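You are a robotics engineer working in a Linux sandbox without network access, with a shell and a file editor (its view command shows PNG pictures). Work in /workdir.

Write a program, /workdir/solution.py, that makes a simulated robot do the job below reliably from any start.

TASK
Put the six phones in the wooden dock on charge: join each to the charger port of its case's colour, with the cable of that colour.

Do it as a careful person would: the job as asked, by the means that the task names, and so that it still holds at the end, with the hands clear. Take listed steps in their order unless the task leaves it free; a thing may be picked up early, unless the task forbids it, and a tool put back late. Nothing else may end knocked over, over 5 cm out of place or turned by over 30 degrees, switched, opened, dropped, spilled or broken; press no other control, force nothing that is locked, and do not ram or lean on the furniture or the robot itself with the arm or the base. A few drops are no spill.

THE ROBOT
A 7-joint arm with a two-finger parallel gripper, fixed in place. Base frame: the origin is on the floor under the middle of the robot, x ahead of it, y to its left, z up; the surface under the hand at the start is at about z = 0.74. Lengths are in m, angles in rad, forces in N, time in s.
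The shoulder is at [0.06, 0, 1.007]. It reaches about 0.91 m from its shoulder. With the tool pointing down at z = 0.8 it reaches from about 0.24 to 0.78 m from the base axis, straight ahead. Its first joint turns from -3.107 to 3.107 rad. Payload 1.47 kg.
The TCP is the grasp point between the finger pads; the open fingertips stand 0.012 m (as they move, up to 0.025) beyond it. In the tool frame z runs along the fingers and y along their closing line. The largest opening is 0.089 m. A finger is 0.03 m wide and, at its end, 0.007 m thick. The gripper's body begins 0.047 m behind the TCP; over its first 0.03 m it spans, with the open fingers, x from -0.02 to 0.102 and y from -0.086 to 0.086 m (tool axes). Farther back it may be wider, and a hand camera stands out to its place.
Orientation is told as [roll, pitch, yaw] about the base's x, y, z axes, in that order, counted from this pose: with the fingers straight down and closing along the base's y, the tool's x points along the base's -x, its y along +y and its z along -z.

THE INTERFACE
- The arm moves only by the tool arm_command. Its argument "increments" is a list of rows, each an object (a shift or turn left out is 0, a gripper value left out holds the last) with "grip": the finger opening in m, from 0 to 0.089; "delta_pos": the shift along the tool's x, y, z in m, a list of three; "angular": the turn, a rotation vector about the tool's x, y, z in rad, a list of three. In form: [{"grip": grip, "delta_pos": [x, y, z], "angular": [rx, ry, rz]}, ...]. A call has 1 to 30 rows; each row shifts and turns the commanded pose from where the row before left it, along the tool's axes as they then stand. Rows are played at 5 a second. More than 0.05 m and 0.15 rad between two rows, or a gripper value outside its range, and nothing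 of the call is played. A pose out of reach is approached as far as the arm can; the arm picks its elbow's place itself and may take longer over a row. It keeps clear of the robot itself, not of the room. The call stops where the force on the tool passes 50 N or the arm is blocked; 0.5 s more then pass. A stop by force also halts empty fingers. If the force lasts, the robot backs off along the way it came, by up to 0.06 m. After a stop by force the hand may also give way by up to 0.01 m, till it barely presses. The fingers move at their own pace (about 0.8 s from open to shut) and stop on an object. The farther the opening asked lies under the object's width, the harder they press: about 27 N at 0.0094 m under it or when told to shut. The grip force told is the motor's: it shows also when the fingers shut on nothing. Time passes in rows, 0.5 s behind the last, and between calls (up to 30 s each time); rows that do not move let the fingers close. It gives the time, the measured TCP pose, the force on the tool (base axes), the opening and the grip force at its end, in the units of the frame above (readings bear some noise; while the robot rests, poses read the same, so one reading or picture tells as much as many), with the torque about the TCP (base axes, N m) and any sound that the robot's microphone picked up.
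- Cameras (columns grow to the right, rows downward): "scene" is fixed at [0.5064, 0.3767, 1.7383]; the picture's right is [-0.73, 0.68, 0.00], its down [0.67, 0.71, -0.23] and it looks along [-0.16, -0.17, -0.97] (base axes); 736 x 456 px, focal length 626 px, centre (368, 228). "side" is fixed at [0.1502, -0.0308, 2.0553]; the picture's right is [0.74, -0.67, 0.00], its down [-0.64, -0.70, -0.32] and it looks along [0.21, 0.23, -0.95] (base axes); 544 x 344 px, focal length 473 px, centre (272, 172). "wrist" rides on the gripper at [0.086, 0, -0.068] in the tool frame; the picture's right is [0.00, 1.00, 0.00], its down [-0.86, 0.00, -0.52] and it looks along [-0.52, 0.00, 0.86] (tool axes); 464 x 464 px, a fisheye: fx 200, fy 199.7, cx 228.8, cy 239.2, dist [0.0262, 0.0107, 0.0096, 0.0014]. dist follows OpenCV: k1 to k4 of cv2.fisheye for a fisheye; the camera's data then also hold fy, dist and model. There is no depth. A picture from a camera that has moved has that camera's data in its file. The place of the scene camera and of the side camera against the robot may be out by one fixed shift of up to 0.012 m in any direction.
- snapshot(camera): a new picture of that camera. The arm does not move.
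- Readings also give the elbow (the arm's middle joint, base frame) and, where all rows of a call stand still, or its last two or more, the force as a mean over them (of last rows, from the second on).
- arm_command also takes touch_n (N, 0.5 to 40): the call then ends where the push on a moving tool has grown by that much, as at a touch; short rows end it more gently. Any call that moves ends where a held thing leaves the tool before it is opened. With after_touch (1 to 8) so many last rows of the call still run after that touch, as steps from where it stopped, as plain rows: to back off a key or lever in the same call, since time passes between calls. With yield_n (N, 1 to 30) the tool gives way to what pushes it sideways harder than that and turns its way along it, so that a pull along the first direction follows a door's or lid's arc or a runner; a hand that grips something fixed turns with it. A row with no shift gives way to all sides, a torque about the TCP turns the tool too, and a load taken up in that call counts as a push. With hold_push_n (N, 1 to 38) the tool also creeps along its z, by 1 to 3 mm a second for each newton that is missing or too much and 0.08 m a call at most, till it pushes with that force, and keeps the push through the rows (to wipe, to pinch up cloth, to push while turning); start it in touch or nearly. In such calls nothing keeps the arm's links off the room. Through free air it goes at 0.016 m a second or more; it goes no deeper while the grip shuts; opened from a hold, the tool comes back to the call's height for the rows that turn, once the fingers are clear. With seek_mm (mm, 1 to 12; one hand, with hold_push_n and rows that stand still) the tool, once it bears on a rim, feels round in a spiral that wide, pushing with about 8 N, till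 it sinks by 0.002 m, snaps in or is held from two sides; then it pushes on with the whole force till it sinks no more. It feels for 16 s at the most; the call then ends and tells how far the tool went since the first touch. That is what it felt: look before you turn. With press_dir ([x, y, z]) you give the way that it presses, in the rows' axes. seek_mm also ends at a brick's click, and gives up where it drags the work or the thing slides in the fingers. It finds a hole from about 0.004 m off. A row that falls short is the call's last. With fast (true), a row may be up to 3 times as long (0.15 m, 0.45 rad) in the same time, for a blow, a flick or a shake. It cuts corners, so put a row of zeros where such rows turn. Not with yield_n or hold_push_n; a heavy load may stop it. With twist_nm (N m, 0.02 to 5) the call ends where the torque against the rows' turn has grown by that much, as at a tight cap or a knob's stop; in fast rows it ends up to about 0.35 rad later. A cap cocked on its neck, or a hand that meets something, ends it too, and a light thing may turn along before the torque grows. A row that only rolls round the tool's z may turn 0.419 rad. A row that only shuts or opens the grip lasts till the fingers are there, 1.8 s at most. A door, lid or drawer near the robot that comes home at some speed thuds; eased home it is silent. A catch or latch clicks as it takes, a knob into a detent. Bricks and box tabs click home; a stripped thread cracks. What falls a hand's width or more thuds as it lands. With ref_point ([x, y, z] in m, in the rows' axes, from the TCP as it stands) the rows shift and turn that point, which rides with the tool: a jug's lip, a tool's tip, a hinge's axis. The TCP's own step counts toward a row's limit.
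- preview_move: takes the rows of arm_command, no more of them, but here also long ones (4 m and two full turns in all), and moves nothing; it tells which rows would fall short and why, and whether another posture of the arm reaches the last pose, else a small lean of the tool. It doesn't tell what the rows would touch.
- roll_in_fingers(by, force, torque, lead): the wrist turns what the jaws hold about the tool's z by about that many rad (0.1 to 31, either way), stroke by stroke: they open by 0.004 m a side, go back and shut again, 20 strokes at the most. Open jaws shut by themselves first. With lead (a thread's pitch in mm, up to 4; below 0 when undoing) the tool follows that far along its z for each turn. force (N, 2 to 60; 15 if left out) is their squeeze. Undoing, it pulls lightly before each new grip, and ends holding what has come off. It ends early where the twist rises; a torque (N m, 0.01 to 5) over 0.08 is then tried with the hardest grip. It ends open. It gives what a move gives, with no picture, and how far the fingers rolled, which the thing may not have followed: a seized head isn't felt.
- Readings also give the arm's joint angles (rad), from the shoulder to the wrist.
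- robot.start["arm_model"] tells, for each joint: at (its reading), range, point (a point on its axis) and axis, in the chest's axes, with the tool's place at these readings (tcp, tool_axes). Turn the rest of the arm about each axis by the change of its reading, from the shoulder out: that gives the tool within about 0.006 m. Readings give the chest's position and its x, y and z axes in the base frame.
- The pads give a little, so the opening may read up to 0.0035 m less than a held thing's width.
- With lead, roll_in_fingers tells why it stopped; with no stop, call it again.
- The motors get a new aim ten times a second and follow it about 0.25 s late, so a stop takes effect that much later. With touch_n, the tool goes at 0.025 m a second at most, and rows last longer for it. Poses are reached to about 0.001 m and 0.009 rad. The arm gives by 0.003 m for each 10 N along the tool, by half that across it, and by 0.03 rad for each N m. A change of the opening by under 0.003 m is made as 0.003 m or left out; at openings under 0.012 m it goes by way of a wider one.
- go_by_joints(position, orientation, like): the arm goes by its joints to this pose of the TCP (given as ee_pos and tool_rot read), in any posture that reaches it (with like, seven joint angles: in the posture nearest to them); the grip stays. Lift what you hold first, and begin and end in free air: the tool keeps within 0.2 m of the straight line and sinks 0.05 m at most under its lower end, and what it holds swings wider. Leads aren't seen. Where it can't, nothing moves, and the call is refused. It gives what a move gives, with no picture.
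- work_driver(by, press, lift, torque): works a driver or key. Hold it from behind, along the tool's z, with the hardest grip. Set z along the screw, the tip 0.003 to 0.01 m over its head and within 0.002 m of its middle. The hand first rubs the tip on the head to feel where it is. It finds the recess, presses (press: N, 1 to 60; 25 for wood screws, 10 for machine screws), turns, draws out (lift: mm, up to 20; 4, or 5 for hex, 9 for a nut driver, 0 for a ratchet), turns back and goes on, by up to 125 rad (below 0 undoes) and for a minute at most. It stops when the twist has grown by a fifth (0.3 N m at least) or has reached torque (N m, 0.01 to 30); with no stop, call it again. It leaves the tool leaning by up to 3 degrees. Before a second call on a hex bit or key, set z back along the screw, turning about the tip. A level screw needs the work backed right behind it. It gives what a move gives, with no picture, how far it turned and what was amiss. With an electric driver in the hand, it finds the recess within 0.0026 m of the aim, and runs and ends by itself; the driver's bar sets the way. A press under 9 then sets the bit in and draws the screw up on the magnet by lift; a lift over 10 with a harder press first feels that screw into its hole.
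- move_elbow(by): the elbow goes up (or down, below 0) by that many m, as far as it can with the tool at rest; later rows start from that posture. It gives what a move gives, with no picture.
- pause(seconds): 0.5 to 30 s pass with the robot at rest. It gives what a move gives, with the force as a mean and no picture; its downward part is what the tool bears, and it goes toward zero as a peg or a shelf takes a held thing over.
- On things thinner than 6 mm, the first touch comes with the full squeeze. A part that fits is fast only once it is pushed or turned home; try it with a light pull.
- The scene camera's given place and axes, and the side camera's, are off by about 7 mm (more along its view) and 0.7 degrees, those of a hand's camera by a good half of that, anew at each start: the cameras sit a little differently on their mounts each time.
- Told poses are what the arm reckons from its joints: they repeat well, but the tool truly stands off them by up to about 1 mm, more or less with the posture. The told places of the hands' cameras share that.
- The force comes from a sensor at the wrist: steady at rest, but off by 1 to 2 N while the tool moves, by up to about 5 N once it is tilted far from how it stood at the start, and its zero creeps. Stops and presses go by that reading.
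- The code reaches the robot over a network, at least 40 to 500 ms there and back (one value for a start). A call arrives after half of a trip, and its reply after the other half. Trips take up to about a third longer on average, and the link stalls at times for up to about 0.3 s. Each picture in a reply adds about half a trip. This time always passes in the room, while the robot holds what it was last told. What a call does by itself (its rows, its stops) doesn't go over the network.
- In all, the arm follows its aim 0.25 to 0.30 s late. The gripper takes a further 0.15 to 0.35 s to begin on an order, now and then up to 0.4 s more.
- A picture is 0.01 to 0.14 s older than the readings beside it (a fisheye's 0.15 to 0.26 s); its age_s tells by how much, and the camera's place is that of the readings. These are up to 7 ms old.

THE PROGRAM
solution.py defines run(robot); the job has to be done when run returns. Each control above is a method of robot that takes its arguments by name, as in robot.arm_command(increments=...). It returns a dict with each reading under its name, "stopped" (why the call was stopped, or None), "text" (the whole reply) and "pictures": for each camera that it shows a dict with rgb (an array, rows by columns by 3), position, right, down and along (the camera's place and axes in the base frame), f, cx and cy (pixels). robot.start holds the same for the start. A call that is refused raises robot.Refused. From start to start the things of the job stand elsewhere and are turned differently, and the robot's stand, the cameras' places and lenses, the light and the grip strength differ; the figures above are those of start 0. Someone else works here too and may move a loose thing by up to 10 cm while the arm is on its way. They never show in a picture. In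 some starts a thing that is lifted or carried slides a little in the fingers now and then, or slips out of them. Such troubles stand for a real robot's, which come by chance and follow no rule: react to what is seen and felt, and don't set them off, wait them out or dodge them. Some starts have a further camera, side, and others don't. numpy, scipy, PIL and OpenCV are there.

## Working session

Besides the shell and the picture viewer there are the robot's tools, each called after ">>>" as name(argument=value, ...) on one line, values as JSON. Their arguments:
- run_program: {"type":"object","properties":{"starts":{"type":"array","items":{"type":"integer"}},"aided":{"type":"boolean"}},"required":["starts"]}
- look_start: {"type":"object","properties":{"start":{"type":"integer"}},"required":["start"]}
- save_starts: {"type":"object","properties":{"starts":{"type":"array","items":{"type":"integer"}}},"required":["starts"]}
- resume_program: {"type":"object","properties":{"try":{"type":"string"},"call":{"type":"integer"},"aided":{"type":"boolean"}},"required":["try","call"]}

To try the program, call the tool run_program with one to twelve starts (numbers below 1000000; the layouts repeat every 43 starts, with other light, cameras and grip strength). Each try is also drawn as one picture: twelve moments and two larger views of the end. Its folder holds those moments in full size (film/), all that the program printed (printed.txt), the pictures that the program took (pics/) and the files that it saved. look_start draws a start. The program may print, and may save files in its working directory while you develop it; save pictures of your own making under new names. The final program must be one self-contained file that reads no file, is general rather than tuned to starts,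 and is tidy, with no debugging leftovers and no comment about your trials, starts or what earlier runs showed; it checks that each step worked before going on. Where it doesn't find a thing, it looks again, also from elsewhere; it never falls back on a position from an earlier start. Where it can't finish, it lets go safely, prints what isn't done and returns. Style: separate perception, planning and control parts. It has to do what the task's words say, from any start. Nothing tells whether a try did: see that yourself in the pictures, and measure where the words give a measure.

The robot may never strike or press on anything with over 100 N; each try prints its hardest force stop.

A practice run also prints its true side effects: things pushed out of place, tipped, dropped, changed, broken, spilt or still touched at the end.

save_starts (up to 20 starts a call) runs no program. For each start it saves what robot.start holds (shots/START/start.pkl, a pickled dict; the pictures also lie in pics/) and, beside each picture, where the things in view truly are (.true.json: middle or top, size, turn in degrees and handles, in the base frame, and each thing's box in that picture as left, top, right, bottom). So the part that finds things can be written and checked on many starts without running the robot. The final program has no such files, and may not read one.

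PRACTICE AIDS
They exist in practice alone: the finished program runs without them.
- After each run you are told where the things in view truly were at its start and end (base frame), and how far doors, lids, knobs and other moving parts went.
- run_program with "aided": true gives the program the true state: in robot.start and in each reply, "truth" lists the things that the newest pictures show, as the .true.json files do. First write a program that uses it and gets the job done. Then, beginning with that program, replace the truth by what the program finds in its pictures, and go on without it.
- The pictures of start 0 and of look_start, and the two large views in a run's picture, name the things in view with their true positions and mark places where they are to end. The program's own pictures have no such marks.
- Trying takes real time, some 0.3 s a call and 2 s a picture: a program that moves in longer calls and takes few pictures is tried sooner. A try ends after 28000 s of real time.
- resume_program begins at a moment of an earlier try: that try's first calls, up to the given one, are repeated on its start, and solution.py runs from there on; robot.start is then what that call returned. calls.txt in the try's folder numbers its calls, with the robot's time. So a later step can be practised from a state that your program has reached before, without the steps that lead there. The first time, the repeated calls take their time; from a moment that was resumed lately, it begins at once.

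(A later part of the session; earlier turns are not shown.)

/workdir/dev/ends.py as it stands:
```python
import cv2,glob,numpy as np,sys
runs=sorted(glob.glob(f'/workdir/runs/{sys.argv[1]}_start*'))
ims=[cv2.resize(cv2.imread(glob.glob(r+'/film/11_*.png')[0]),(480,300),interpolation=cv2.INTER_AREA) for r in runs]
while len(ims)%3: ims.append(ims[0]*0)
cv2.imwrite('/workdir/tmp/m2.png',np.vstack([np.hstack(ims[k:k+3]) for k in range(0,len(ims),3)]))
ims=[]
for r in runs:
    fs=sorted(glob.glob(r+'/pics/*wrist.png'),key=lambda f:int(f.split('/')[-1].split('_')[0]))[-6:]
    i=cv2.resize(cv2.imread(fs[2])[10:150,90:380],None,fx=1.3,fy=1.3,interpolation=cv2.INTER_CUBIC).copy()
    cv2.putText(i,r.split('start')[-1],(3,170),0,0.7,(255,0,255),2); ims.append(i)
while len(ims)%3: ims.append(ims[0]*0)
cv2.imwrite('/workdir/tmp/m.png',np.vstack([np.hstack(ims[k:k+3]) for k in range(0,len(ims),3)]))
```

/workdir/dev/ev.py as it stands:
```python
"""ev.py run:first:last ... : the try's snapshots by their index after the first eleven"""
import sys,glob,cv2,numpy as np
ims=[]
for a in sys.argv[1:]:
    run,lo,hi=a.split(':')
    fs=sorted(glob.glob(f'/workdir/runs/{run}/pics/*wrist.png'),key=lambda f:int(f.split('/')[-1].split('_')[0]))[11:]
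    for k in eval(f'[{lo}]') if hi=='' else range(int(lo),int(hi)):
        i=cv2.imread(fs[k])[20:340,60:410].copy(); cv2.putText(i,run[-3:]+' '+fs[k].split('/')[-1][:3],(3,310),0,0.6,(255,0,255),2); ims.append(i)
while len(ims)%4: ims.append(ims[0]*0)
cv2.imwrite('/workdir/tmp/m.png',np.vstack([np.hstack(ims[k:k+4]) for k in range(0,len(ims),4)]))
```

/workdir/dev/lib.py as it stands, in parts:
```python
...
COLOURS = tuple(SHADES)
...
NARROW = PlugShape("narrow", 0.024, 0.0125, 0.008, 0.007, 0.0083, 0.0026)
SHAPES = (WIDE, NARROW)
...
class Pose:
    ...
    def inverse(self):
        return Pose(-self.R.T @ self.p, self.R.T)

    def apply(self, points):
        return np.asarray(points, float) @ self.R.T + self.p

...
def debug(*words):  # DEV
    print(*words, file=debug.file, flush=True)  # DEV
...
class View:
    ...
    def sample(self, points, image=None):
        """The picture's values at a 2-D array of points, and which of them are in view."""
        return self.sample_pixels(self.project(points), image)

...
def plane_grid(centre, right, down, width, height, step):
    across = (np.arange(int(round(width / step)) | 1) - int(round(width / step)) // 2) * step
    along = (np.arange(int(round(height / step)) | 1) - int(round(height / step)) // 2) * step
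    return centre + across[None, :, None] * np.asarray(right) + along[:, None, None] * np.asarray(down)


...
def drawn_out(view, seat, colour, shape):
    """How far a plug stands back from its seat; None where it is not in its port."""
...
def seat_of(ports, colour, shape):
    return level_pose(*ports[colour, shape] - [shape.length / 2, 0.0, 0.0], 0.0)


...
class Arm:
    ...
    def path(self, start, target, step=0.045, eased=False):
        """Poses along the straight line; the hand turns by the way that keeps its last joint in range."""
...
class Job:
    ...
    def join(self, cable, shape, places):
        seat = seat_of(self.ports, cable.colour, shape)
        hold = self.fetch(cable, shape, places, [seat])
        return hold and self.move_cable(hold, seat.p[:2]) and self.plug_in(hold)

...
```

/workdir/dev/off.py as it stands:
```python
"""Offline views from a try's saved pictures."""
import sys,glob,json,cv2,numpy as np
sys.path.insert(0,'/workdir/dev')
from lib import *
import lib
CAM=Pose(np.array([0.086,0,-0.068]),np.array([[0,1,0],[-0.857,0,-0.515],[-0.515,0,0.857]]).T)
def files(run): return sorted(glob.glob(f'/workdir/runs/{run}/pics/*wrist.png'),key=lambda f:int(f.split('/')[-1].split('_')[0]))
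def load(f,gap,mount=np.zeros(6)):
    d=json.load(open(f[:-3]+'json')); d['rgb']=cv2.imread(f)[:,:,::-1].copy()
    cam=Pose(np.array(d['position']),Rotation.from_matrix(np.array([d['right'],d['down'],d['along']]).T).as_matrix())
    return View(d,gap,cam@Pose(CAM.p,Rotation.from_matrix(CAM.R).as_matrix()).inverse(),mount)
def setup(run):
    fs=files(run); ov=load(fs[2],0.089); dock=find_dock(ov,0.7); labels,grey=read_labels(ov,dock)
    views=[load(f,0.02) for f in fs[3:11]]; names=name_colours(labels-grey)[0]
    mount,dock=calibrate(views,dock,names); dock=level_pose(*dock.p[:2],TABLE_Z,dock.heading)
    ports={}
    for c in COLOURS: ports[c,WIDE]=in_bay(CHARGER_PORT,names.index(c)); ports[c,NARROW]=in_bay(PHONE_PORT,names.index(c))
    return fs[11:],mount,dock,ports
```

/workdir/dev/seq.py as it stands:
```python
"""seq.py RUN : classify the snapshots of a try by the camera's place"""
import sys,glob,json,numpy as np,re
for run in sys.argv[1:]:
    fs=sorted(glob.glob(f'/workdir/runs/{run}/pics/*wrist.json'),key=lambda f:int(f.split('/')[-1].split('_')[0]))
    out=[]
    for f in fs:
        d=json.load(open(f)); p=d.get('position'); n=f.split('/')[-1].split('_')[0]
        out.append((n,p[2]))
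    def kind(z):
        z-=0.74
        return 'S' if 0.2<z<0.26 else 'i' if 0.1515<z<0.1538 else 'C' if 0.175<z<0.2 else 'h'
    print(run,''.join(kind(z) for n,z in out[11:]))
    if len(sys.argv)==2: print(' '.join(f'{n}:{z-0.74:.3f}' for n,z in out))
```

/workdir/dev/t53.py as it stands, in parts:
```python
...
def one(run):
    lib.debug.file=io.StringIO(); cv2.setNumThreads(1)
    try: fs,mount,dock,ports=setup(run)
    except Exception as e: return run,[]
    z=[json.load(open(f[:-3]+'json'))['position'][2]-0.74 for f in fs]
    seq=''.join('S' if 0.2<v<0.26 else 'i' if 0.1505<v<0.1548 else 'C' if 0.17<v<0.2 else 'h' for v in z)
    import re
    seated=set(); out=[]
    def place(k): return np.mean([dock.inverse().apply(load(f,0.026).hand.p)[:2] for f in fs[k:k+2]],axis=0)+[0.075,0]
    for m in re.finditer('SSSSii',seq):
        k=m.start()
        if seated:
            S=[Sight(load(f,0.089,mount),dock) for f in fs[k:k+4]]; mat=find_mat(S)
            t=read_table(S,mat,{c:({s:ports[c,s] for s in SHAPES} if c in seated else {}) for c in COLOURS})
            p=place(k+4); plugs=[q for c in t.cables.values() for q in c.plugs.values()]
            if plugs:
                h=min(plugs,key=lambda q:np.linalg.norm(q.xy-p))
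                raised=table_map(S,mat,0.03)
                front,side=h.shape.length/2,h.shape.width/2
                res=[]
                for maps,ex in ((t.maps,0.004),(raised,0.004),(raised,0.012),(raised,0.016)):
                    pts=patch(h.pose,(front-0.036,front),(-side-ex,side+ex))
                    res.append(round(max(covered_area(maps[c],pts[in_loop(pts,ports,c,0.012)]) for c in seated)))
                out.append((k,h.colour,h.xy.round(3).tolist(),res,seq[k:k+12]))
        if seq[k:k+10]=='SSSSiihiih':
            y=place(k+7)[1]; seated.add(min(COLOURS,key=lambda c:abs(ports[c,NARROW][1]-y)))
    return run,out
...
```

>>> run_program(starts=[161,162,163,164,165,166,167,168,169,170,171,172])

```text
start 161: the program ran to its end; ended at 747 s after 481 calls; force stops 0; side effects: none; picture: runs/039_start161/film.png
truly, at the start (base frame, m): green usb cable middle [0.354, 0.145, 0.742]; green wide plug middle [0.437, 0.136, 0.744], turned -111.0 degrees; green narrow plug middle [0.421, 0.095, 0.744], turned -111.0 degrees; black usb cable middle [0.384, 0.004, 0.742]; black wide plug middle [0.455, 0.048, 0.744], turned -74.0 degrees; black narrow plug middle [0.467, 0.006, 0.744], turned -74.0 degrees; red usb cable middle [0.373, -0.09, 0.742]; red wide plug middle [0.446, -0.049, 0.744], turned -76.0 degrees; red narrow plug middle [0.456, -0.091, 0.744], turned -76.0 degrees; white usb cable middle [0.407, -0.255, 0.744]; white wide plug middle [0.456, -0.194, 0.744], turned -56.0 degrees; white narrow plug middle [0.481, -0.23, 0.744], turned -56.0 degrees; yellow usb cable middle [0.29, -0.26, 0.742]; yellow wide plug middle [0.371, -0.284, 0.744], turned -122.0 degrees; yellow narrow plug middle [0.348,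 -0.321, 0.744], turned -122.0 degrees; blue usb cable middle [0.403, -0.401, 0.742]
truly, at the end (base frame, m): green usb cable middle [0.456, -0.147, 0.769]; green wide plug middle [0.517, -0.11, 0.762], turned -90.0 degrees; green narrow plug middle [0.547, -0.156, 0.797], turned -90.0 degrees; black usb cable middle [0.457, -0.417, 0.768]; black wide plug middle [0.517, -0.38, 0.762], turned -90.0 degrees; black narrow plug middle [0.548, -0.425, 0.797], turned -90.0 degrees; red usb cable middle [0.457, 0.033, 0.769]; red wide plug middle [0.517, 0.07, 0.762], turned -90.0 degrees; red narrow plug middle [0.548, 0.026, 0.797], turned -90.0 degrees; white usb cable middle [0.459, -0.323, 0.77]; white wide plug middle [0.517, -0.29, 0.762], turned -90.0 degrees; white narrow plug middle [0.547, -0.335, 0.797], turned -90.0 degrees; yellow usb cable middle [0.456, -0.057, 0.769]; yellow wide plug middle [0.517, -0.02, 0.762], turned -90.0 degrees; yellow narrow plug middle [0.547, -0.064, 0.797], turned -90.0 degrees; blue usb cable middle [0.456, -0.237, 0.768]
All six phones are on charge.

start 162: the program ran to its end; ended at 730 s after 499 calls; force stops 0; side effects: none; picture: runs/039_start162/film.png
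truly, at the start (base frame, m): green usb cable middle [0.284, 0.413, 0.742]; green wide plug middle [0.332, 0.481, 0.744], turned -51.0 degrees; green narrow plug middle [0.36, 0.447, 0.744], turned -51.0 degrees; black usb cable middle [0.374, 0.308, 0.742]; black wide plug middle [0.371, 0.386, 0.744], turned -18.0 degrees; black narrow plug middle [0.417, 0.386, 0.744], turned -17.0 degrees; red usb cable middle [0.402, 0.292, 0.745]; red wide plug middle [0.468, 0.344, 0.745], turned -67.0 degrees; red narrow plug middle [0.484, 0.303, 0.744], turned -67.0 degrees; white usb cable middle [0.388, 0.197, 0.742]; white wide plug middle [0.444, 0.259, 0.744], turned -57.0 degrees; white narrow plug middle [0.468, 0.222, 0.744], turned -57.0 degrees; yellow usb cable middle [0.485, 0.176, 0.742]; yellow wide plug middle [0.559, 0.213, 0.744], turned -79.0 degrees; yellow narrow plug middle [0.568, 0.17, 0.744], turned -79.0 degrees; blue usb cable middle [0.632, -0.006, 0.742]
truly, at the end (base frame, m): green usb cable middle [0.498, 0.29, 0.767]; green wide plug middle [0.514, 0.358, 0.762], turned -45.0 degrees; green narrow plug middle [0.568, 0.348, 0.796], turned -45.0 degrees; black usb cable middle [0.689, 0.098, 0.767]; black wide plug middle [0.705, 0.167, 0.762], turned -45.0 degrees; black narrow plug middle [0.758, 0.157, 0.797], turned -45.0 degrees; red usb cable middle [0.371, 0.416, 0.768]; red wide plug middle [0.387, 0.486, 0.762], turned -45.0 degrees; red narrow plug middle [0.441, 0.475, 0.797], turned -45.0 degrees; white usb cable middle [0.625, 0.162, 0.768]; white wide plug middle [0.641, 0.231, 0.762], turned -45.0 degrees; white narrow plug middle [0.694, 0.22, 0.797], turned -45.0 degrees; yellow usb cable middle [0.433, 0.352, 0.771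]; yellow wide plug middle [0.451, 0.422, 0.762], turned -45.0 degrees; yellow narrow plug middle [0.504, 0.412, 0.797], turned -45.0 degrees; blue usb cable middle [0.559, 0.225, 0.769]
All six phones are on charge.

start 163: the program ran to its end; ended at 892 s after 476 calls; force stops 0; side effects: none; picture: runs/039_start163/film.png
truly, at the start (base frame, m): green usb cable middle [0.238, 0.382, 0.742]; green wide plug middle [0.286, 0.45, 0.744], turned -51.0 degrees; green narrow plug middle [0.314, 0.416, 0.744], turned -51.0 degrees; black usb cable middle [0.364, 0.41, 0.742]; black wide plug middle [0.378, 0.492, 0.744], turned -25.0 degrees; black narrow plug middle [0.418, 0.474, 0.744], turned -25.0 degrees; red usb cable middle [0.434, 0.314, 0.742]; red wide plug middle [0.449, 0.396, 0.744], turned -26.0 degrees; red narrow plug middle [0.489, 0.377, 0.744], turned -26.0 degrees; white usb cable middle [0.454, 0.2, 0.742]; white wide plug middle [0.471, 0.283, 0.744], turned -25.0 degrees; white narrow plug middle [0.507, 0.264, 0.744], turned -25.0 degrees; yellow usb cable middle [0.485, 0.159, 0.744]; yellow wide plug middle [0.545, 0.219, 0.745], turned -59.0 degrees; yellow narrow plug middle [0.566, 0.18, 0.744], turned -60.0 degrees; blue usb cable middle [0.596, 0.197, 0.742]
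truly, at the end (base frame, m): green usb cable middle [0.497, 0.36, 0.767]; green wide plug middle [0.514, 0.429, 0.761], turned -45.0 degrees; green narrow plug middle [0.567, 0.419, 0.797], turned -45.0 degrees; black usb cable middle [0.689, 0.169, 0.769]; black wide plug middle [0.705, 0.238, 0.762], turned -45.0 degrees; black narrow plug middle [0.759, 0.228, 0.797], turned -45.0 degrees; red usb cable middle [0.37, 0.487, 0.769]; red wide plug middle [0.387, 0.557, 0.762], turned -45.0 degrees; red narrow plug middle [0.44, 0.546, 0.797], turned -44.0 degrees; white usb cable middle [0.625, 0.233, 0.769]; white wide plug middle [0.641, 0.302, 0.762], turned -45.0 degrees; white narrow plug middle [0.695, 0.291, 0.797], turned -45.0 degrees; yellow usb cable middle [0.434, 0.423, 0.768]; yellow wide plug middle [0.45, 0.493, 0.762], turned -45.0 degrees; yellow narrow plug middle [0.504, 0.482, 0.797], turned -45.0 degrees; blue usb cable middle [0.608, 0.3, 0.773]
All six phones are on charge.

start 164: the program ran to its end; ended at 724 s after 472 calls; force stops 0; side effects: none; picture: runs/039_start164/film.png
truly, at the start (base frame, m): green usb cable middle [0.191, 0.425, 0.742]; green wide plug middle [0.198, 0.508, 0.744], turned -20.0 degrees; green narrow plug middle [0.239, 0.494, 0.744], turned -20.0 degrees; black usb cable middle [0.243, 0.381, 0.742]; black wide plug middle [0.295, 0.446, 0.744], turned -54.0 degrees; black narrow plug middle [0.321, 0.41, 0.744], turned -54.0 degrees; red usb cable middle [0.271, 0.244, 0.742]; red wide plug middle [0.328, 0.306, 0.744], turned -58.0 degrees; red narrow plug middle [0.351, 0.269, 0.744], turned -58.0 degrees; white usb cable middle [0.33, 0.198, 0.743]; white wide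 plug middle [0.402, 0.239, 0.744], turned -76.0 degrees; white narrow plug middle [0.413, 0.197, 0.745], turned -75.0 degrees; yellow usb cable middle [0.432, 0.207, 0.742]; yellow wide plug middle [0.476, 0.278, 0.744], turned -47.0 degrees; yellow narrow plug middle [0.506, 0.246, 0.744], turned -47.0 degrees; blue usb cable middle [0.488, 0.094, 0.742]
truly, at the end (base frame, m): green usb cable middle [0.391, 0.325, 0.769]; green wide plug middle [0.408, 0.394, 0.762], turned -45.0 degrees; green narrow plug middle [0.462, 0.384, 0.797], turned -45.0 degrees; black usb cable middle [0.582, 0.133, 0.768]; black wide plug middle [0.599, 0.203, 0.762], turned -45.0 degrees; black narrow plug middle [0.652, 0.191, 0.797], turned -45.0 degrees; red usb cable middle [0.264, 0.452, 0.768]; red wide plug middle [0.281, 0.521, 0.762], turned -45.0 degrees; red narrow plug middle [0.334, 0.511, 0.797], turned -45.0 degrees; white usb cable middle [0.518, 0.197, 0.769]; white wide plug middle [0.535, 0.266, 0.762], turned -45.0 degrees; white narrow plug middle [0.588, 0.256, 0.797], turned -45.0 degrees; yellow usb cable middle [0.328, 0.388, 0.768]; yellow wide plug middle [0.344, 0.457, 0.762], turned -45.0 degrees; yellow narrow plug middle [0.398, 0.447, 0.797], turned -45.0 degrees; blue usb cable middle [0.456, 0.261, 0.767]
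All six phones are on charge.

start 165: the program ran to its end; ended at 730 s after 470 calls; force stops 0; side effects: none; picture: runs/039_start165/film.png
truly, at the start (base frame, m): green usb cable middle [0.238, 0.369, 0.742]; green wide plug middle [0.292, 0.432, 0.744], turned -56.0 degrees; green narrow plug middle [0.317, 0.396, 0.744], turned -56.0 degrees; black usb cable middle [0.361, 0.376, 0.742]; black wide plug middle [0.427, 0.427, 0.744], turned -68.0 degrees; black narrow plug middle [0.444, 0.386, 0.744], turned -68.0 degrees; red usb cable middle [0.473, 0.26, 0.742]; red wide plug middle [0.482, 0.343, 0.744], turned -22.0 degrees; red narrow plug middle [0.523, 0.327, 0.744], turned -22.0 degrees; white usb cable middle [0.549, 0.211, 0.742]; white wide plug middle [0.597, 0.28, 0.744], turned -50.0 degrees; white narrow plug middle [0.625, 0.247, 0.744], turned -50.0 degrees; yellow usb cable middle [0.605, 0.133, 0.742]; yellow wide plug middle [0.653, 0.202, 0.744], turned -50.0 degrees; yellow narrow plug middle [0.682, 0.168, 0.744], turned -50.0 degrees; blue usb cable middle [0.683, 0.063, 0.742]
truly, at the end (base frame, m): green usb cable middle [0.533, 0.324, 0.769]; green wide plug middle [0.55, 0.394, 0.762], turned -45.0 degrees; green narrow plug middle [0.603, 0.382, 0.797], turned -44.0 degrees; black usb cable middle [0.724, 0.134, 0.769]; black wide plug middle [0.74, 0.203, 0.763], turned -45.0 degrees; black narrow plug middle [0.793, 0.192, 0.797], turned -45.0 degrees; red usb cable middle [0.405, 0.452, 0.769]; red wide plug middle [0.422, 0.521, 0.762], turned -45.0 degrees; red narrow plug middle [0.475, 0.51, 0.797], turned -45.0 degrees; white usb cable middle [0.66, 0.197, 0.77]; white wide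 plug middle [0.677, 0.266, 0.762], turned -45.0 degrees; white narrow plug middle [0.73, 0.256, 0.797], turned -45.0 degrees; yellow usb cable middle [0.469, 0.388, 0.769]; yellow wide plug middle [0.486, 0.458, 0.762], turned -45.0 degrees; yellow narrow plug middle [0.54, 0.447, 0.797], turned -45.0 degrees; blue usb cable middle [0.596, 0.261, 0.769]
All six phones are on charge.

start 166: the program ran to its end; ended at 806 s after 476 calls; force stops 0; side effects: none; picture: runs/039_start166/film.png
truly, at the start (base frame, m): green usb cable middle [0.169, 0.477, 0.742]; green wide plug middle [0.229, 0.534, 0.744], turned -62.0 degrees; green narrow plug middle [0.25, 0.495, 0.744], turned -62.0 degrees; black usb cable middle [0.286, 0.427, 0.742]; black wide plug middle [0.356, 0.472, 0.744], turned -72.0 degrees; black narrow plug middle [0.37, 0.431, 0.744], turned -72.0 degrees; red usb cable middle [0.388, 0.313, 0.742]; red wide plug middle [0.399, 0.396, 0.744], turned -23.0 degrees; red narrow plug middle [0.439, 0.379, 0.744], turned -23.0 degrees; white usb cable middle [0.366, 0.202, 0.742]; white wide plug middle [0.417, 0.267, 0.744], turned -53.0 degrees; white narrow plug middle [0.443, 0.232, 0.744], turned -53.0 degrees; yellow usb cable middle [0.532, 0.176, 0.742]; yellow wide plug middle [0.534, 0.259, 0.744], turned -17.0 degrees; yellow narrow plug middle [0.576, 0.247, 0.744], turned -17.0 degrees; blue usb cable middle [0.57, 0.069, 0.742]
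truly, at the end (base frame, m): green usb cable middle [0.427, 0.36, 0.769]; green wide plug middle [0.443, 0.429, 0.762], turned -45.0 degrees; green narrow plug middle [0.497, 0.419, 0.797], turned -45.0 degrees; black usb cable middle [0.618, 0.169, 0.769]; black wide plug middle [0.634, 0.238, 0.763], turned -45.0 degrees; black narrow plug middle [0.687, 0.227, 0.797], turned -45.0 degrees; red usb cable middle [0.3, 0.487, 0.769]; red wide plug middle [0.316, 0.556, 0.762], turned -45.0 degrees; red narrow plug middle [0.369, 0.546, 0.797], turned -45.0 degrees; white usb cable middle [0.553, 0.232, 0.769]; white wide plug middle [0.57, 0.301, 0.762], turned -45.0 degrees; white narrow plug middle [0.624, 0.29, 0.797], turned -45.0 degrees; yellow usb cable middle [0.362, 0.423, 0.768]; yellow wide plug middle [0.38, 0.493, 0.762], turned -45.0 degrees; yellow narrow plug middle [0.432, 0.482, 0.797], turned -45.0 degrees; blue usb cable middle [0.491, 0.296, 0.767]
All six phones are on charge.

start 167: the program ran to its end; ended at 744 s after 501 calls; force stops 0; side effects: none; picture: runs/039_start167/film.png
truly, at the start (base frame, m): green usb cable middle [0.254, 0.454, 0.742]; green wide plug middle [0.316, 0.51, 0.744], turned -63.0 degrees; green narrow plug middle [0.336, 0.471, 0.744], turned -63.0 degrees; black usb cable middle [0.313, 0.377, 0.743]; black wide plug middle [0.389, 0.411, 0.744], turned -81.0 degrees; black narrow plug middle [0.396, 0.367, 0.745], turned -81.0 degrees; red usb cable middle [0.41, 0.366, 0.742]; red wide plug middle [0.487, 0.4, 0.744], turned -82.0 degrees; red narrow plug middle [0.493, 0.357, 0.744], turned -82.0 degrees; white usb cable middle [0.555, 0.182, 0.742]; white wide plug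 middle [0.579, 0.262, 0.744], turned -32.0 degrees; white narrow plug middle [0.616, 0.239, 0.744], turned -32.0 degrees; yellow usb cable middle [0.636, 0.116, 0.742]; yellow wide plug middle [0.656, 0.198, 0.744], turned -29.0 degrees; yellow narrow plug middle [0.694, 0.177, 0.744], turned -29.0 degrees; blue usb cable middle [0.699, 0.075, 0.742]
truly, at the end (base frame, m): green usb cable middle [0.533, 0.325, 0.769]; green wide plug middle [0.549, 0.394, 0.762], turned -45.0 degrees; green narrow plug middle [0.603, 0.384, 0.797], turned -45.0 degrees; black usb cable middle [0.723, 0.134, 0.768]; black wide plug middle [0.74, 0.203, 0.763], turned -45.0 degrees; black narrow plug middle [0.793, 0.192, 0.797], turned -45.0 degrees; red usb cable middle [0.407, 0.452, 0.764]; red wide plug middle [0.422, 0.521, 0.761], turned -45.0 degrees; red narrow plug middle [0.476, 0.511, 0.797], turned -45.0 degrees; white usb cable middle [0.66, 0.197, 0.769]; white wide plug middle [0.676, 0.266, 0.762], turned -45.0 degrees; white narrow plug middle [0.73, 0.256, 0.797], turned -45.0 degrees; yellow usb cable middle [0.47, 0.388, 0.768]; yellow wide plug middle [0.486, 0.457, 0.762], turned -45.0 degrees; yellow narrow plug middle [0.54, 0.447, 0.797], turned -45.0 degrees; blue usb cable middle [0.595, 0.261, 0.77]
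All six phones are on charge.

start 168: the program ran to its end; ended at 743 s after 526 calls; force stops 0; side effects: none; picture: runs/039_start168/film.png
truly, at the start (base frame, m): green usb cable middle [0.144, 0.431, 0.742]; green wide plug middle [0.187, 0.503, 0.744], turned -46.0 degrees; green narrow plug middle [0.218, 0.472, 0.744], turned -46.0 degrees; black usb cable middle [0.268, 0.432, 0.742]; black wide plug middle [0.326, 0.492, 0.744], turned -59.0 degrees; black narrow plug middle [0.349, 0.455, 0.744], turned -59.0 degrees; red usb cable middle [0.317, 0.291, 0.742]; red wide plug middle [0.32, 0.375, 0.744], turned -18.0 degrees; red narrow plug middle [0.362, 0.362, 0.744], turned -18.0 degrees; white usb cable middle [0.409, 0.309, 0.742]; white wide plug middle [0.452, 0.38, 0.744], turned -46.0 degrees; white narrow plug middle [0.482, 0.348, 0.744], turned -46.0 degrees; yellow usb cable middle [0.431, 0.226, 0.742]; yellow wide plug middle [0.493, 0.283, 0.744], turned -63.0 degrees; yellow narrow plug middle [0.513, 0.244, 0.744], turned -63.0 degrees; blue usb cable middle [0.591, 0.092, 0.742]
truly, at the end (base frame, m): green usb cable middle [0.392, 0.396, 0.768]; green wide plug middle [0.408, 0.465, 0.762], turned -45.0 degrees; green narrow plug middle [0.461, 0.455, 0.797], turned -45.0 degrees; black usb cable middle [0.583, 0.205, 0.766]; black wide plug middle [0.599, 0.274, 0.761], turned -45.0 degrees; black narrow plug middle [0.652, 0.263, 0.797], turned -45.0 degrees; red usb cable middle [0.265, 0.523, 0.766]; red wide plug middle [0.28, 0.592, 0.762], turned -45.0 degrees; red narrow plug middle [0.334, 0.582, 0.796], turned -45.0 degrees; white usb cable middle [0.517, 0.268, 0.769]; white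 wide plug middle [0.535, 0.337, 0.762], turned -45.0 degrees; white narrow plug middle [0.587, 0.325, 0.797], turned -45.0 degrees; yellow usb cable middle [0.327, 0.459, 0.768]; yellow wide plug middle [0.344, 0.528, 0.762], turned -45.0 degrees; yellow narrow plug middle [0.396, 0.517, 0.797], turned -45.0 degrees; blue usb cable middle [0.455, 0.332, 0.766]
All six phones are on charge.

start 169: the program ran to its end; ended at 698 s after 471 calls; force stops 0; side effects: none; picture: runs/039_start169/film.png
truly, at the start (base frame, m): green usb cable middle [0.312, 0.364, 0.742]; green wide plug middle [0.322, 0.447, 0.744], turned -22.0 degrees; green narrow plug middle [0.363, 0.43, 0.744], turned -22.0 degrees; black usb cable middle [0.296, 0.271, 0.742]; black wide plug middle [0.366, 0.317, 0.744], turned -72.0 degrees; black narrow plug middle [0.38, 0.275, 0.744], turned -72.0 degrees; red usb cable middle [0.422, 0.27, 0.742]; red wide plug middle [0.444, 0.352, 0.744], turned -37.0 degrees; red narrow plug middle [0.48, 0.326, 0.744], turned -37.0 degrees; white usb cable middle [0.504, 0.209, 0.742]; white wide plug middle [0.508, 0.292, 0.744], turned -22.0 degrees; white narrow plug middle [0.551, 0.279, 0.744], turned -17.0 degrees; yellow usb cable middle [0.51, 0.174, 0.744]; yellow wide plug middle [0.577, 0.225, 0.745], turned -69.0 degrees; yellow narrow plug middle [0.594, 0.183, 0.744], turned -68.0 degrees; blue usb cable middle [0.608, 0.061, 0.742]
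truly, at the end (base frame, m): green usb cable middle [0.498, 0.289, 0.768]; green wide plug middle [0.514, 0.358, 0.763], turned -44.0 degrees; green narrow plug middle [0.567, 0.347, 0.797], turned -45.0 degrees; black usb cable middle [0.689, 0.099, 0.769]; black wide plug middle [0.705, 0.167, 0.762], turned -45.0 degrees; black narrow plug middle [0.759, 0.157, 0.797], turned -45.0 degrees; red usb cable middle [0.377, 0.413, 0.771]; red wide plug middle [0.387, 0.486, 0.762], turned -45.0 degrees; red narrow plug middle [0.44, 0.475, 0.797], turned -45.0 degrees; white usb cable middle [0.624, 0.162, 0.768]; white wide plug middle [0.641, 0.231, 0.762], turned -45.0 degrees; white narrow plug middle [0.694, 0.22, 0.796], turned -45.0 degrees; yellow usb cable middle [0.434, 0.353, 0.767]; yellow wide plug middle [0.45, 0.422, 0.762], turned -45.0 degrees; yellow narrow plug middle [0.504, 0.412, 0.797], turned -45.0 degrees; blue usb cable middle [0.56, 0.225, 0.771]
All six phones are on charge.

start 170: the program ran to its end; ended at 763 s after 480 calls; force stops 0; side effects: none; picture: runs/039_start170/film.png
truly, at the start (base frame, m): green usb cable middle [0.149, 0.378, 0.742]; green wide plug middle [0.224, 0.42, 0.744], turned -69.0 degrees; green narrow plug middle [0.222, 0.394, 0.744], turned -58.0 degrees; black usb cable middle [0.255, 0.337, 0.742]; black wide plug middle [0.321, 0.387, 0.744], turned -66.0 degrees; black narrow plug middle [0.338, 0.347, 0.744], turned -69.0 degrees; red usb cable middle [0.33, 0.205, 0.742]; red wide plug middle [0.382, 0.271, 0.744], turned -53.0 degrees; red narrow plug middle [0.408, 0.236, 0.744], turned -53.0 degrees; white usb cable middle [0.477, 0.173, 0.742]; white wide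 plug middle [0.517, 0.246, 0.744], turned -44.0 degrees; white narrow plug middle [0.549, 0.216, 0.744], turned -44.0 degrees; yellow usb cable middle [0.356, 0.08, 0.742]; yellow wide plug middle [0.407, 0.146, 0.744], turned -53.0 degrees; yellow narrow plug middle [0.434, 0.111, 0.744], turned -53.0 degrees; blue usb cable middle [0.536, -0.033, 0.742]
truly, at the end (base frame, m): green usb cable middle [0.427, 0.289, 0.769]; green wide plug middle [0.443, 0.358, 0.762], turned -45.0 degrees; green narrow plug middle [0.497, 0.348, 0.797], turned -45.0 degrees; black usb cable middle [0.618, 0.099, 0.768]; black wide plug middle [0.634, 0.167, 0.762], turned -45.0 degrees; black narrow plug middle [0.688, 0.157, 0.797], turned -45.0 degrees; red usb cable middle [0.3, 0.416, 0.769]; red wide plug middle [0.316, 0.486, 0.762], turned -45.0 degrees; red narrow plug middle [0.37, 0.476, 0.797], turned -45.0 degrees; white usb cable middle [0.554, 0.162, 0.77]; white wide plug middle [0.571, 0.231, 0.762], turned -45.0 degrees; white narrow plug middle [0.624, 0.221, 0.797], turned -45.0 degrees; yellow usb cable middle [0.363, 0.352, 0.768]; yellow wide plug middle [0.38, 0.422, 0.762], turned -45.0 degrees; yellow narrow plug middle [0.433, 0.411, 0.797], turned -45.0 degrees; blue usb cable middle [0.49, 0.226, 0.768]
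All six phones are on charge.

start 171: the program ran to its end; ended at 662 s after 440 calls; force stops 0; side effects: none; picture: runs/039_start171/film.png
truly, at the start (base frame, m): green usb cable middle [0.406, 0.141, 0.742]; green wide plug middle [0.48, 0.179, 0.744], turned -78.0 degrees; green narrow plug middle [0.489, 0.136, 0.744], turned -78.0 degrees; black usb cable middle [0.321, 0.011, 0.742]; black wide plug middle [0.399, 0.04, 0.744], turned -85.0 degrees; black narrow plug middle [0.404, -0.004, 0.744], turned -85.0 degrees; red usb cable middle [0.332, -0.076, 0.742]; red wide plug middle [0.415, -0.064, 0.744], turned -97.0 degrees; red narrow plug middle [0.409, -0.107, 0.744], turned -97.0 degrees; white usb cable middle [0.397, -0.204, 0.742]; white wide plug middle [0.477, -0.179, 0.744], turned -87.0 degrees; white narrow plug middle [0.479, -0.222, 0.744], turned -87.0 degrees; yellow usb cable middle [0.289, -0.28, 0.742]; yellow wide plug middle [0.37, -0.257, 0.744], turned -90.0 degrees; yellow narrow plug middle [0.37, -0.301, 0.744], turned -90.0 degrees; blue usb cable middle [0.383, -0.372, 0.742]
truly, at the end (base frame, m): green usb cable middle [0.456, -0.096, 0.768]; green wide plug middle [0.517, -0.06, 0.761], turned -90.0 degrees; green narrow plug middle [0.547, -0.105, 0.797], turned -90.0 degrees; black usb cable middle [0.456, -0.367, 0.768]; black wide plug middle [0.517, -0.33, 0.762], turned -90.0 degrees; black narrow plug middle [0.547, -0.375, 0.797], turned -90.0 degrees; red usb cable middle [0.457, 0.082, 0.768]; red wide plug middle [0.517, 0.12, 0.762], turned -90.0 degrees; red narrow plug middle [0.548, 0.075, 0.797], turned -90.0 degrees; white usb cable middle [0.456, -0.277, 0.77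]; white wide plug middle [0.517, -0.24, 0.762], turned -90.0 degrees; white narrow plug middle [0.547, -0.285, 0.797], turned -90.0 degrees; yellow usb cable middle [0.457, -0.008, 0.768]; yellow wide plug middle [0.517, 0.03, 0.762], turned -90.0 degrees; yellow narrow plug middle [0.548, -0.015, 0.797], turned -90.0 degrees; blue usb cable middle [0.456, -0.187, 0.768]
All six phones are on charge.

start 172: the program ran to its end; ended at 734 s after 473 calls; force stops 0; side effects: none; picture: runs/039_start172/film.png
truly, at the start (base frame, m): green usb cable middle [0.272, 0.44, 0.742]; green wide plug middle [0.277, 0.523, 0.744], turned -18.0 degrees; green narrow plug middle [0.318, 0.51, 0.744], turned -18.0 degrees; black usb cable middle [0.266, 0.354, 0.742]; black wide plug middle [0.336, 0.399, 0.744], turned -72.0 degrees; black narrow plug middle [0.349, 0.357, 0.744], turned -72.0 degrees; red usb cable middle [0.371, 0.288, 0.742]; red wide plug middle [0.441, 0.333, 0.744], turned -73.0 degrees; red narrow plug middle [0.454, 0.291, 0.744], turned -73.0 degrees; white usb cable middle [0.416, 0.169, 0.742]; white wide plug middle [0.461, 0.239, 0.744], turned -48.0 degrees; white narrow plug middle [0.49, 0.207, 0.744], turned -48.0 degrees; yellow usb cable middle [0.535, 0.177, 0.742]; yellow wide plug middle [0.541, 0.26, 0.744], turned -19.0 degrees; yellow narrow plug middle [0.583, 0.246, 0.744], turned -19.0 degrees; blue usb cable middle [0.583, 0.067, 0.742]
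truly, at the end (base frame, m): green usb cable middle [0.462, 0.325, 0.769]; green wide plug middle [0.479, 0.394, 0.762], turned -45.0 degrees; green narrow plug middle [0.532, 0.384, 0.797], turned -45.0 degrees; black usb cable middle [0.654, 0.134, 0.768]; black wide plug middle [0.67, 0.203, 0.763], turned -45.0 degrees; black narrow plug middle [0.723, 0.192, 0.797], turned -45.0 degrees; red usb cable middle [0.335, 0.452, 0.768]; red wide plug middle [0.351, 0.521, 0.762], turned -45.0 degrees; red narrow plug middle [0.404, 0.511, 0.797], turned -45.0 degrees; white usb cable middle [0.59, 0.197, 0.769]; white wide plug middle [0.606, 0.266, 0.762], turned -45.0 degrees; white narrow plug middle [0.66, 0.257, 0.797], turned -45.0 degrees; yellow usb cable middle [0.399, 0.388, 0.769]; yellow wide plug middle [0.415, 0.457, 0.762], turned -45.0 degrees; yellow narrow plug middle [0.468, 0.448, 0.797], turned -45.0 degrees; blue usb cable middle [0.526, 0.261, 0.769]
All six phones are on charge.
```

```bash
cd /workdir; python3 dev/ends.py 039; python3 dev/seq.py $(cd runs; ls -d 039_*) | sed 's/SSSSiihiih/J /g; s/SSSSiih/p /g'
```

```text
039_start161 p p hhhSSSSihhhihJ J SSSSihhihhJ CCCCCC
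039_start162 J p J J SSSSSJ SSSSSp hihJ CCCCCC
039_start163 p ihhJ J p J J J CCCCCC
039_start164 p J J J J J J CCCCCC
039_start165 p J J J J J J CCCCCC
039_start166 p J J J J J J CCCCCC
039_start167 J p p J J J J J CCCCCC
039_start168 p J J J J p J J CCCCCC
039_start169 p iiip J J J J J CCCCCC
039_start170 J J J J SSSSiiCJ J CCCCCC
039_start171 J J J J J SSSSihhiihCCCCCC
039_start172 p J J J J J J CCCCCC
```

View /workdir/tmp/m.png

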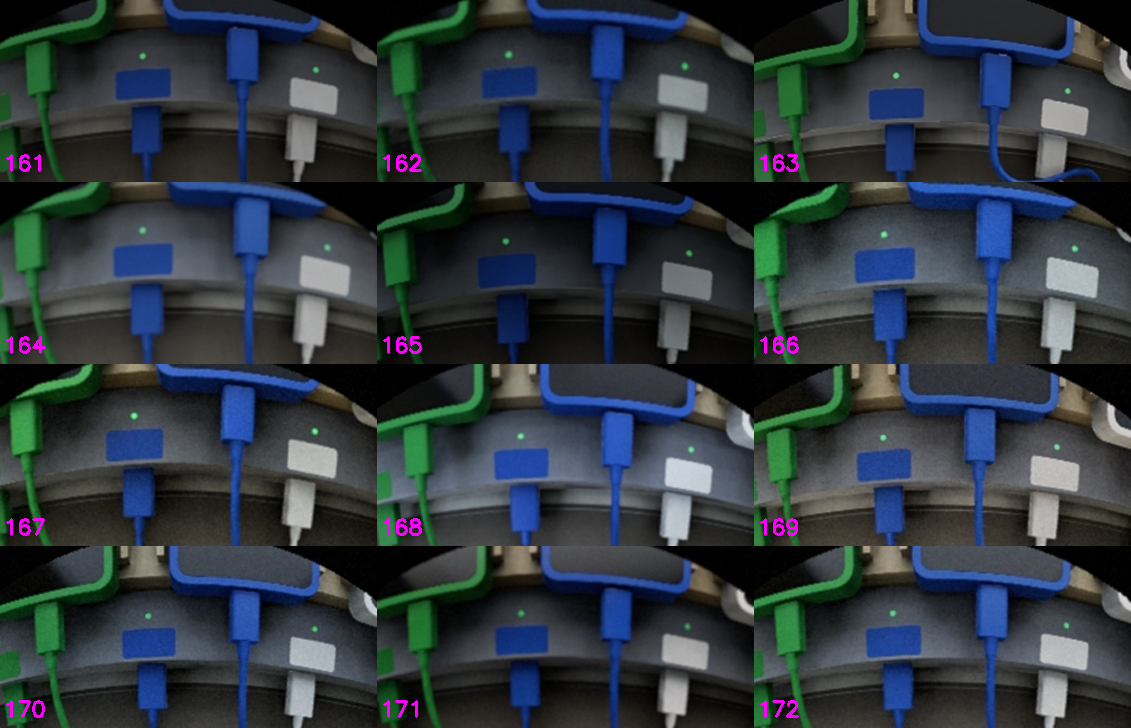

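View /workdir/runs/039_start163/film.png

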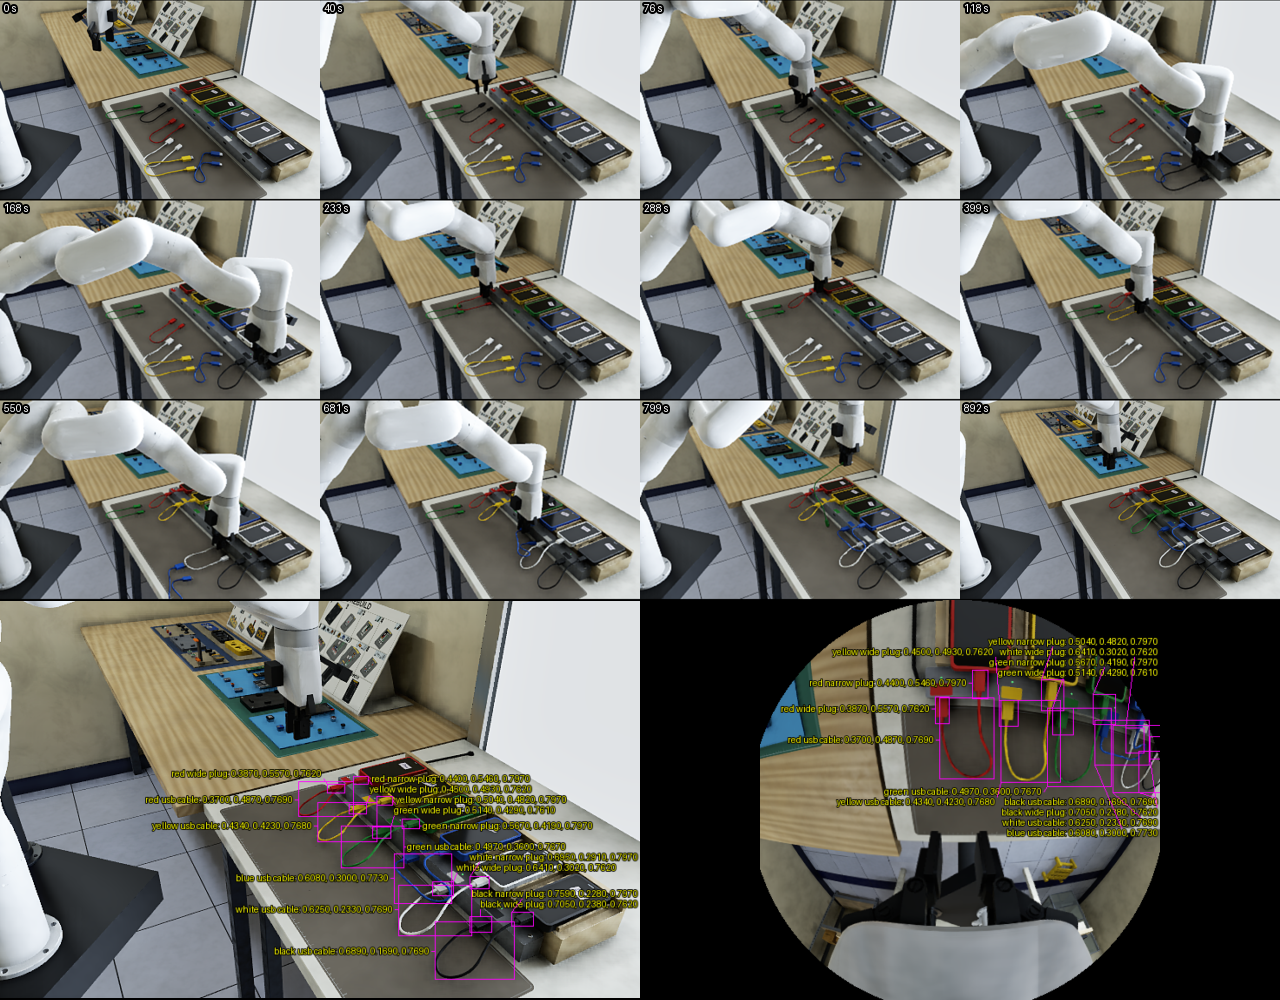

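```bash
cd /workdir/dev; cat ../src/[a-z]_*.py > lib.py; cat > t54.py <<'E'
from off import *
import io,os
lib.debug.file=io.StringIO()
ims=[]
for run in sorted(os.path.basename(r) for r in glob.glob(f'/workdir/runs/{sys.argv[1]}_*')):
    fs,mount,dock,ports=setup(run)
    V=[load(f,0.026,mount) for f in fs[-6:]]
    row=[]
    for c in COLOURS:
        y=np.mean([ports[c,s][1] for s in SHAPES])
        v=min(V,key=lambda v:abs(dock.inverse().apply(v.hand.p)[1]-y))
        row.append(c[:3]+' '+'/'.join('--' if o is None else '%.1f'%(o*1000) for o in (drawn_out(v,dock@seat_of(ports,c,s),c,s) for s in SHAPES)))
        if c=='blue':
            strip = plane_grid(np.array([0.003, 0.0, 0.003]), [0, -1, 0], [-1, 0, 0], 0.028, 0.044, 0.00015)
            i=v.sample((dock@seat_of(ports,c,NARROW)).apply(strip))[0].clip(0,255).astype(np.uint8)[:,:,::-1].copy()
            cv2.putText(i,run[-3:],(3,285),0,0.6,(255,0,255),2); ims.append(i)
    print(run,' '.join(row))
cv2.imwrite('/workdir/tmp/m.png',np.vstack([np.hstack(ims[:6]),np.hstack(ims[6:])]))
E
python3 t54.py 039
```

```text
039_start161 red 0.0/1.0 yel 1.0/2.0 gre 0.0/2.0 blu 0.0/2.0 whi 0.0/2.0 bla -1.0/2.0
039_start162 red 0.0/2.0 yel 2.0/2.0 gre 1.0/2.0 blu 1.0/2.0 whi 0.0/0.0 bla 1.0/2.5
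039_start163 red 0.0/0.0 yel 1.0/1.0 gre 1.0/1.0 blu 1.0/2.0 whi 0.0/0.0 bla 0.0/0.0
039_start164 red 0.0/2.0 yel 1.0/2.0 gre 0.0/1.0 blu 0.0/1.0 whi 0.0/2.0 bla 1.0/2.0
039_start165 red 1.0/2.0 yel 1.0/2.0 gre 1.0/2.0 blu 1.0/1.0 whi 0.0/0.0 bla -1.0/2.0
039_start166 red 0.0/1.5 yel 1.0/3.0 gre 0.0/1.0 blu 0.0/1.0 whi 0.0/2.0 bla 0.0/2.0
039_start167 red 1.5/1.0 yel 2.0/1.0 gre 1.0/0.5 blu 1.0/2.0 whi 0.0/-1.0 bla 1.0/3.5
039_start168 red 0.0/0.0 yel 1.0/2.5 gre 0.0/1.0 blu 1.0/2.0 whi 0.0/2.0 bla 0.0/2.0
039_start169 red 0.0/1.0 yel 1.0/1.0 gre 0.0/1.0 blu 0.0/0.0 whi 0.0/1.0 bla 1.0/0.5
039_start170 red 0.0/0.0 yel 1.0/2.0 gre 1.0/0.5 blu 1.0/1.0 whi 0.0/-1.0 bla 1.5/1.0
039_start171 red 1.0/1.0 yel 2.0/1.0 gre 1.5/2.0 blu 1.0/2.0 whi 0.0/0.0 bla 0.0/2.0
039_start172 red 1.0/2.0 yel 1.5/2.0 gre 1.0/2.0 blu 1.0/1.5 whi 0.0/-1.0 bla 0.0/2.5
```

View /workdir/tmp/m.png

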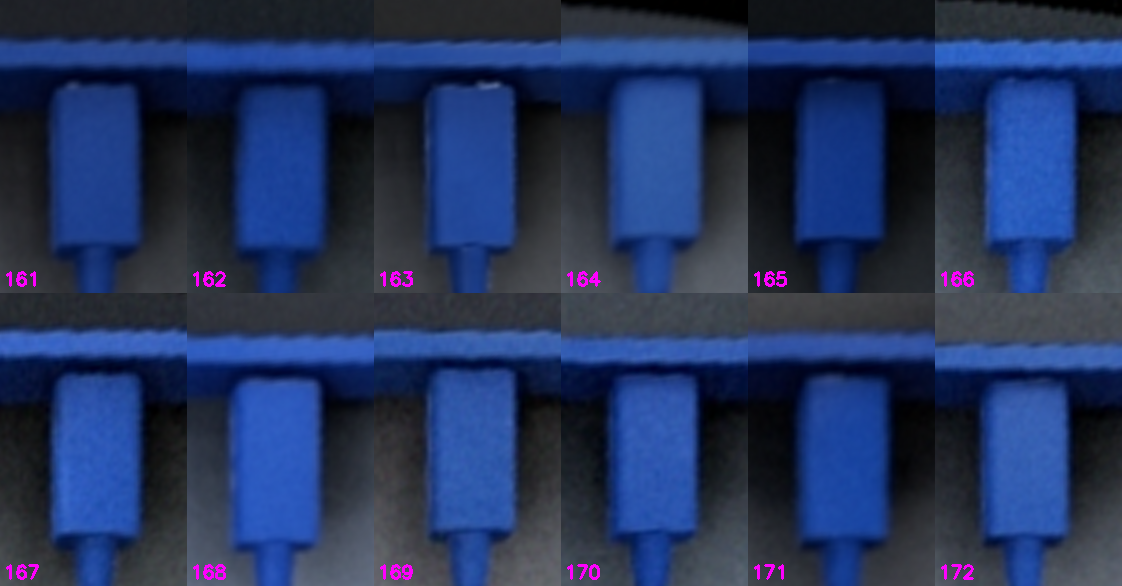

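```bash
cd /workdir; python3 dev/ev.py 039_start169:4,5,6,7,8,9,10,11: 039_start170:43,44,45,46,49,51,52,53:; python3 - <<'E'
import cv2
i=cv2.imread('/workdir/tmp/m.png'); cv2.imwrite('/workdir/tmp/m.png',cv2.resize(i,None,fx=0.8,fy=0.8,interpolation=cv2.INTER_AREA))
E
```

```text
(no output)
```

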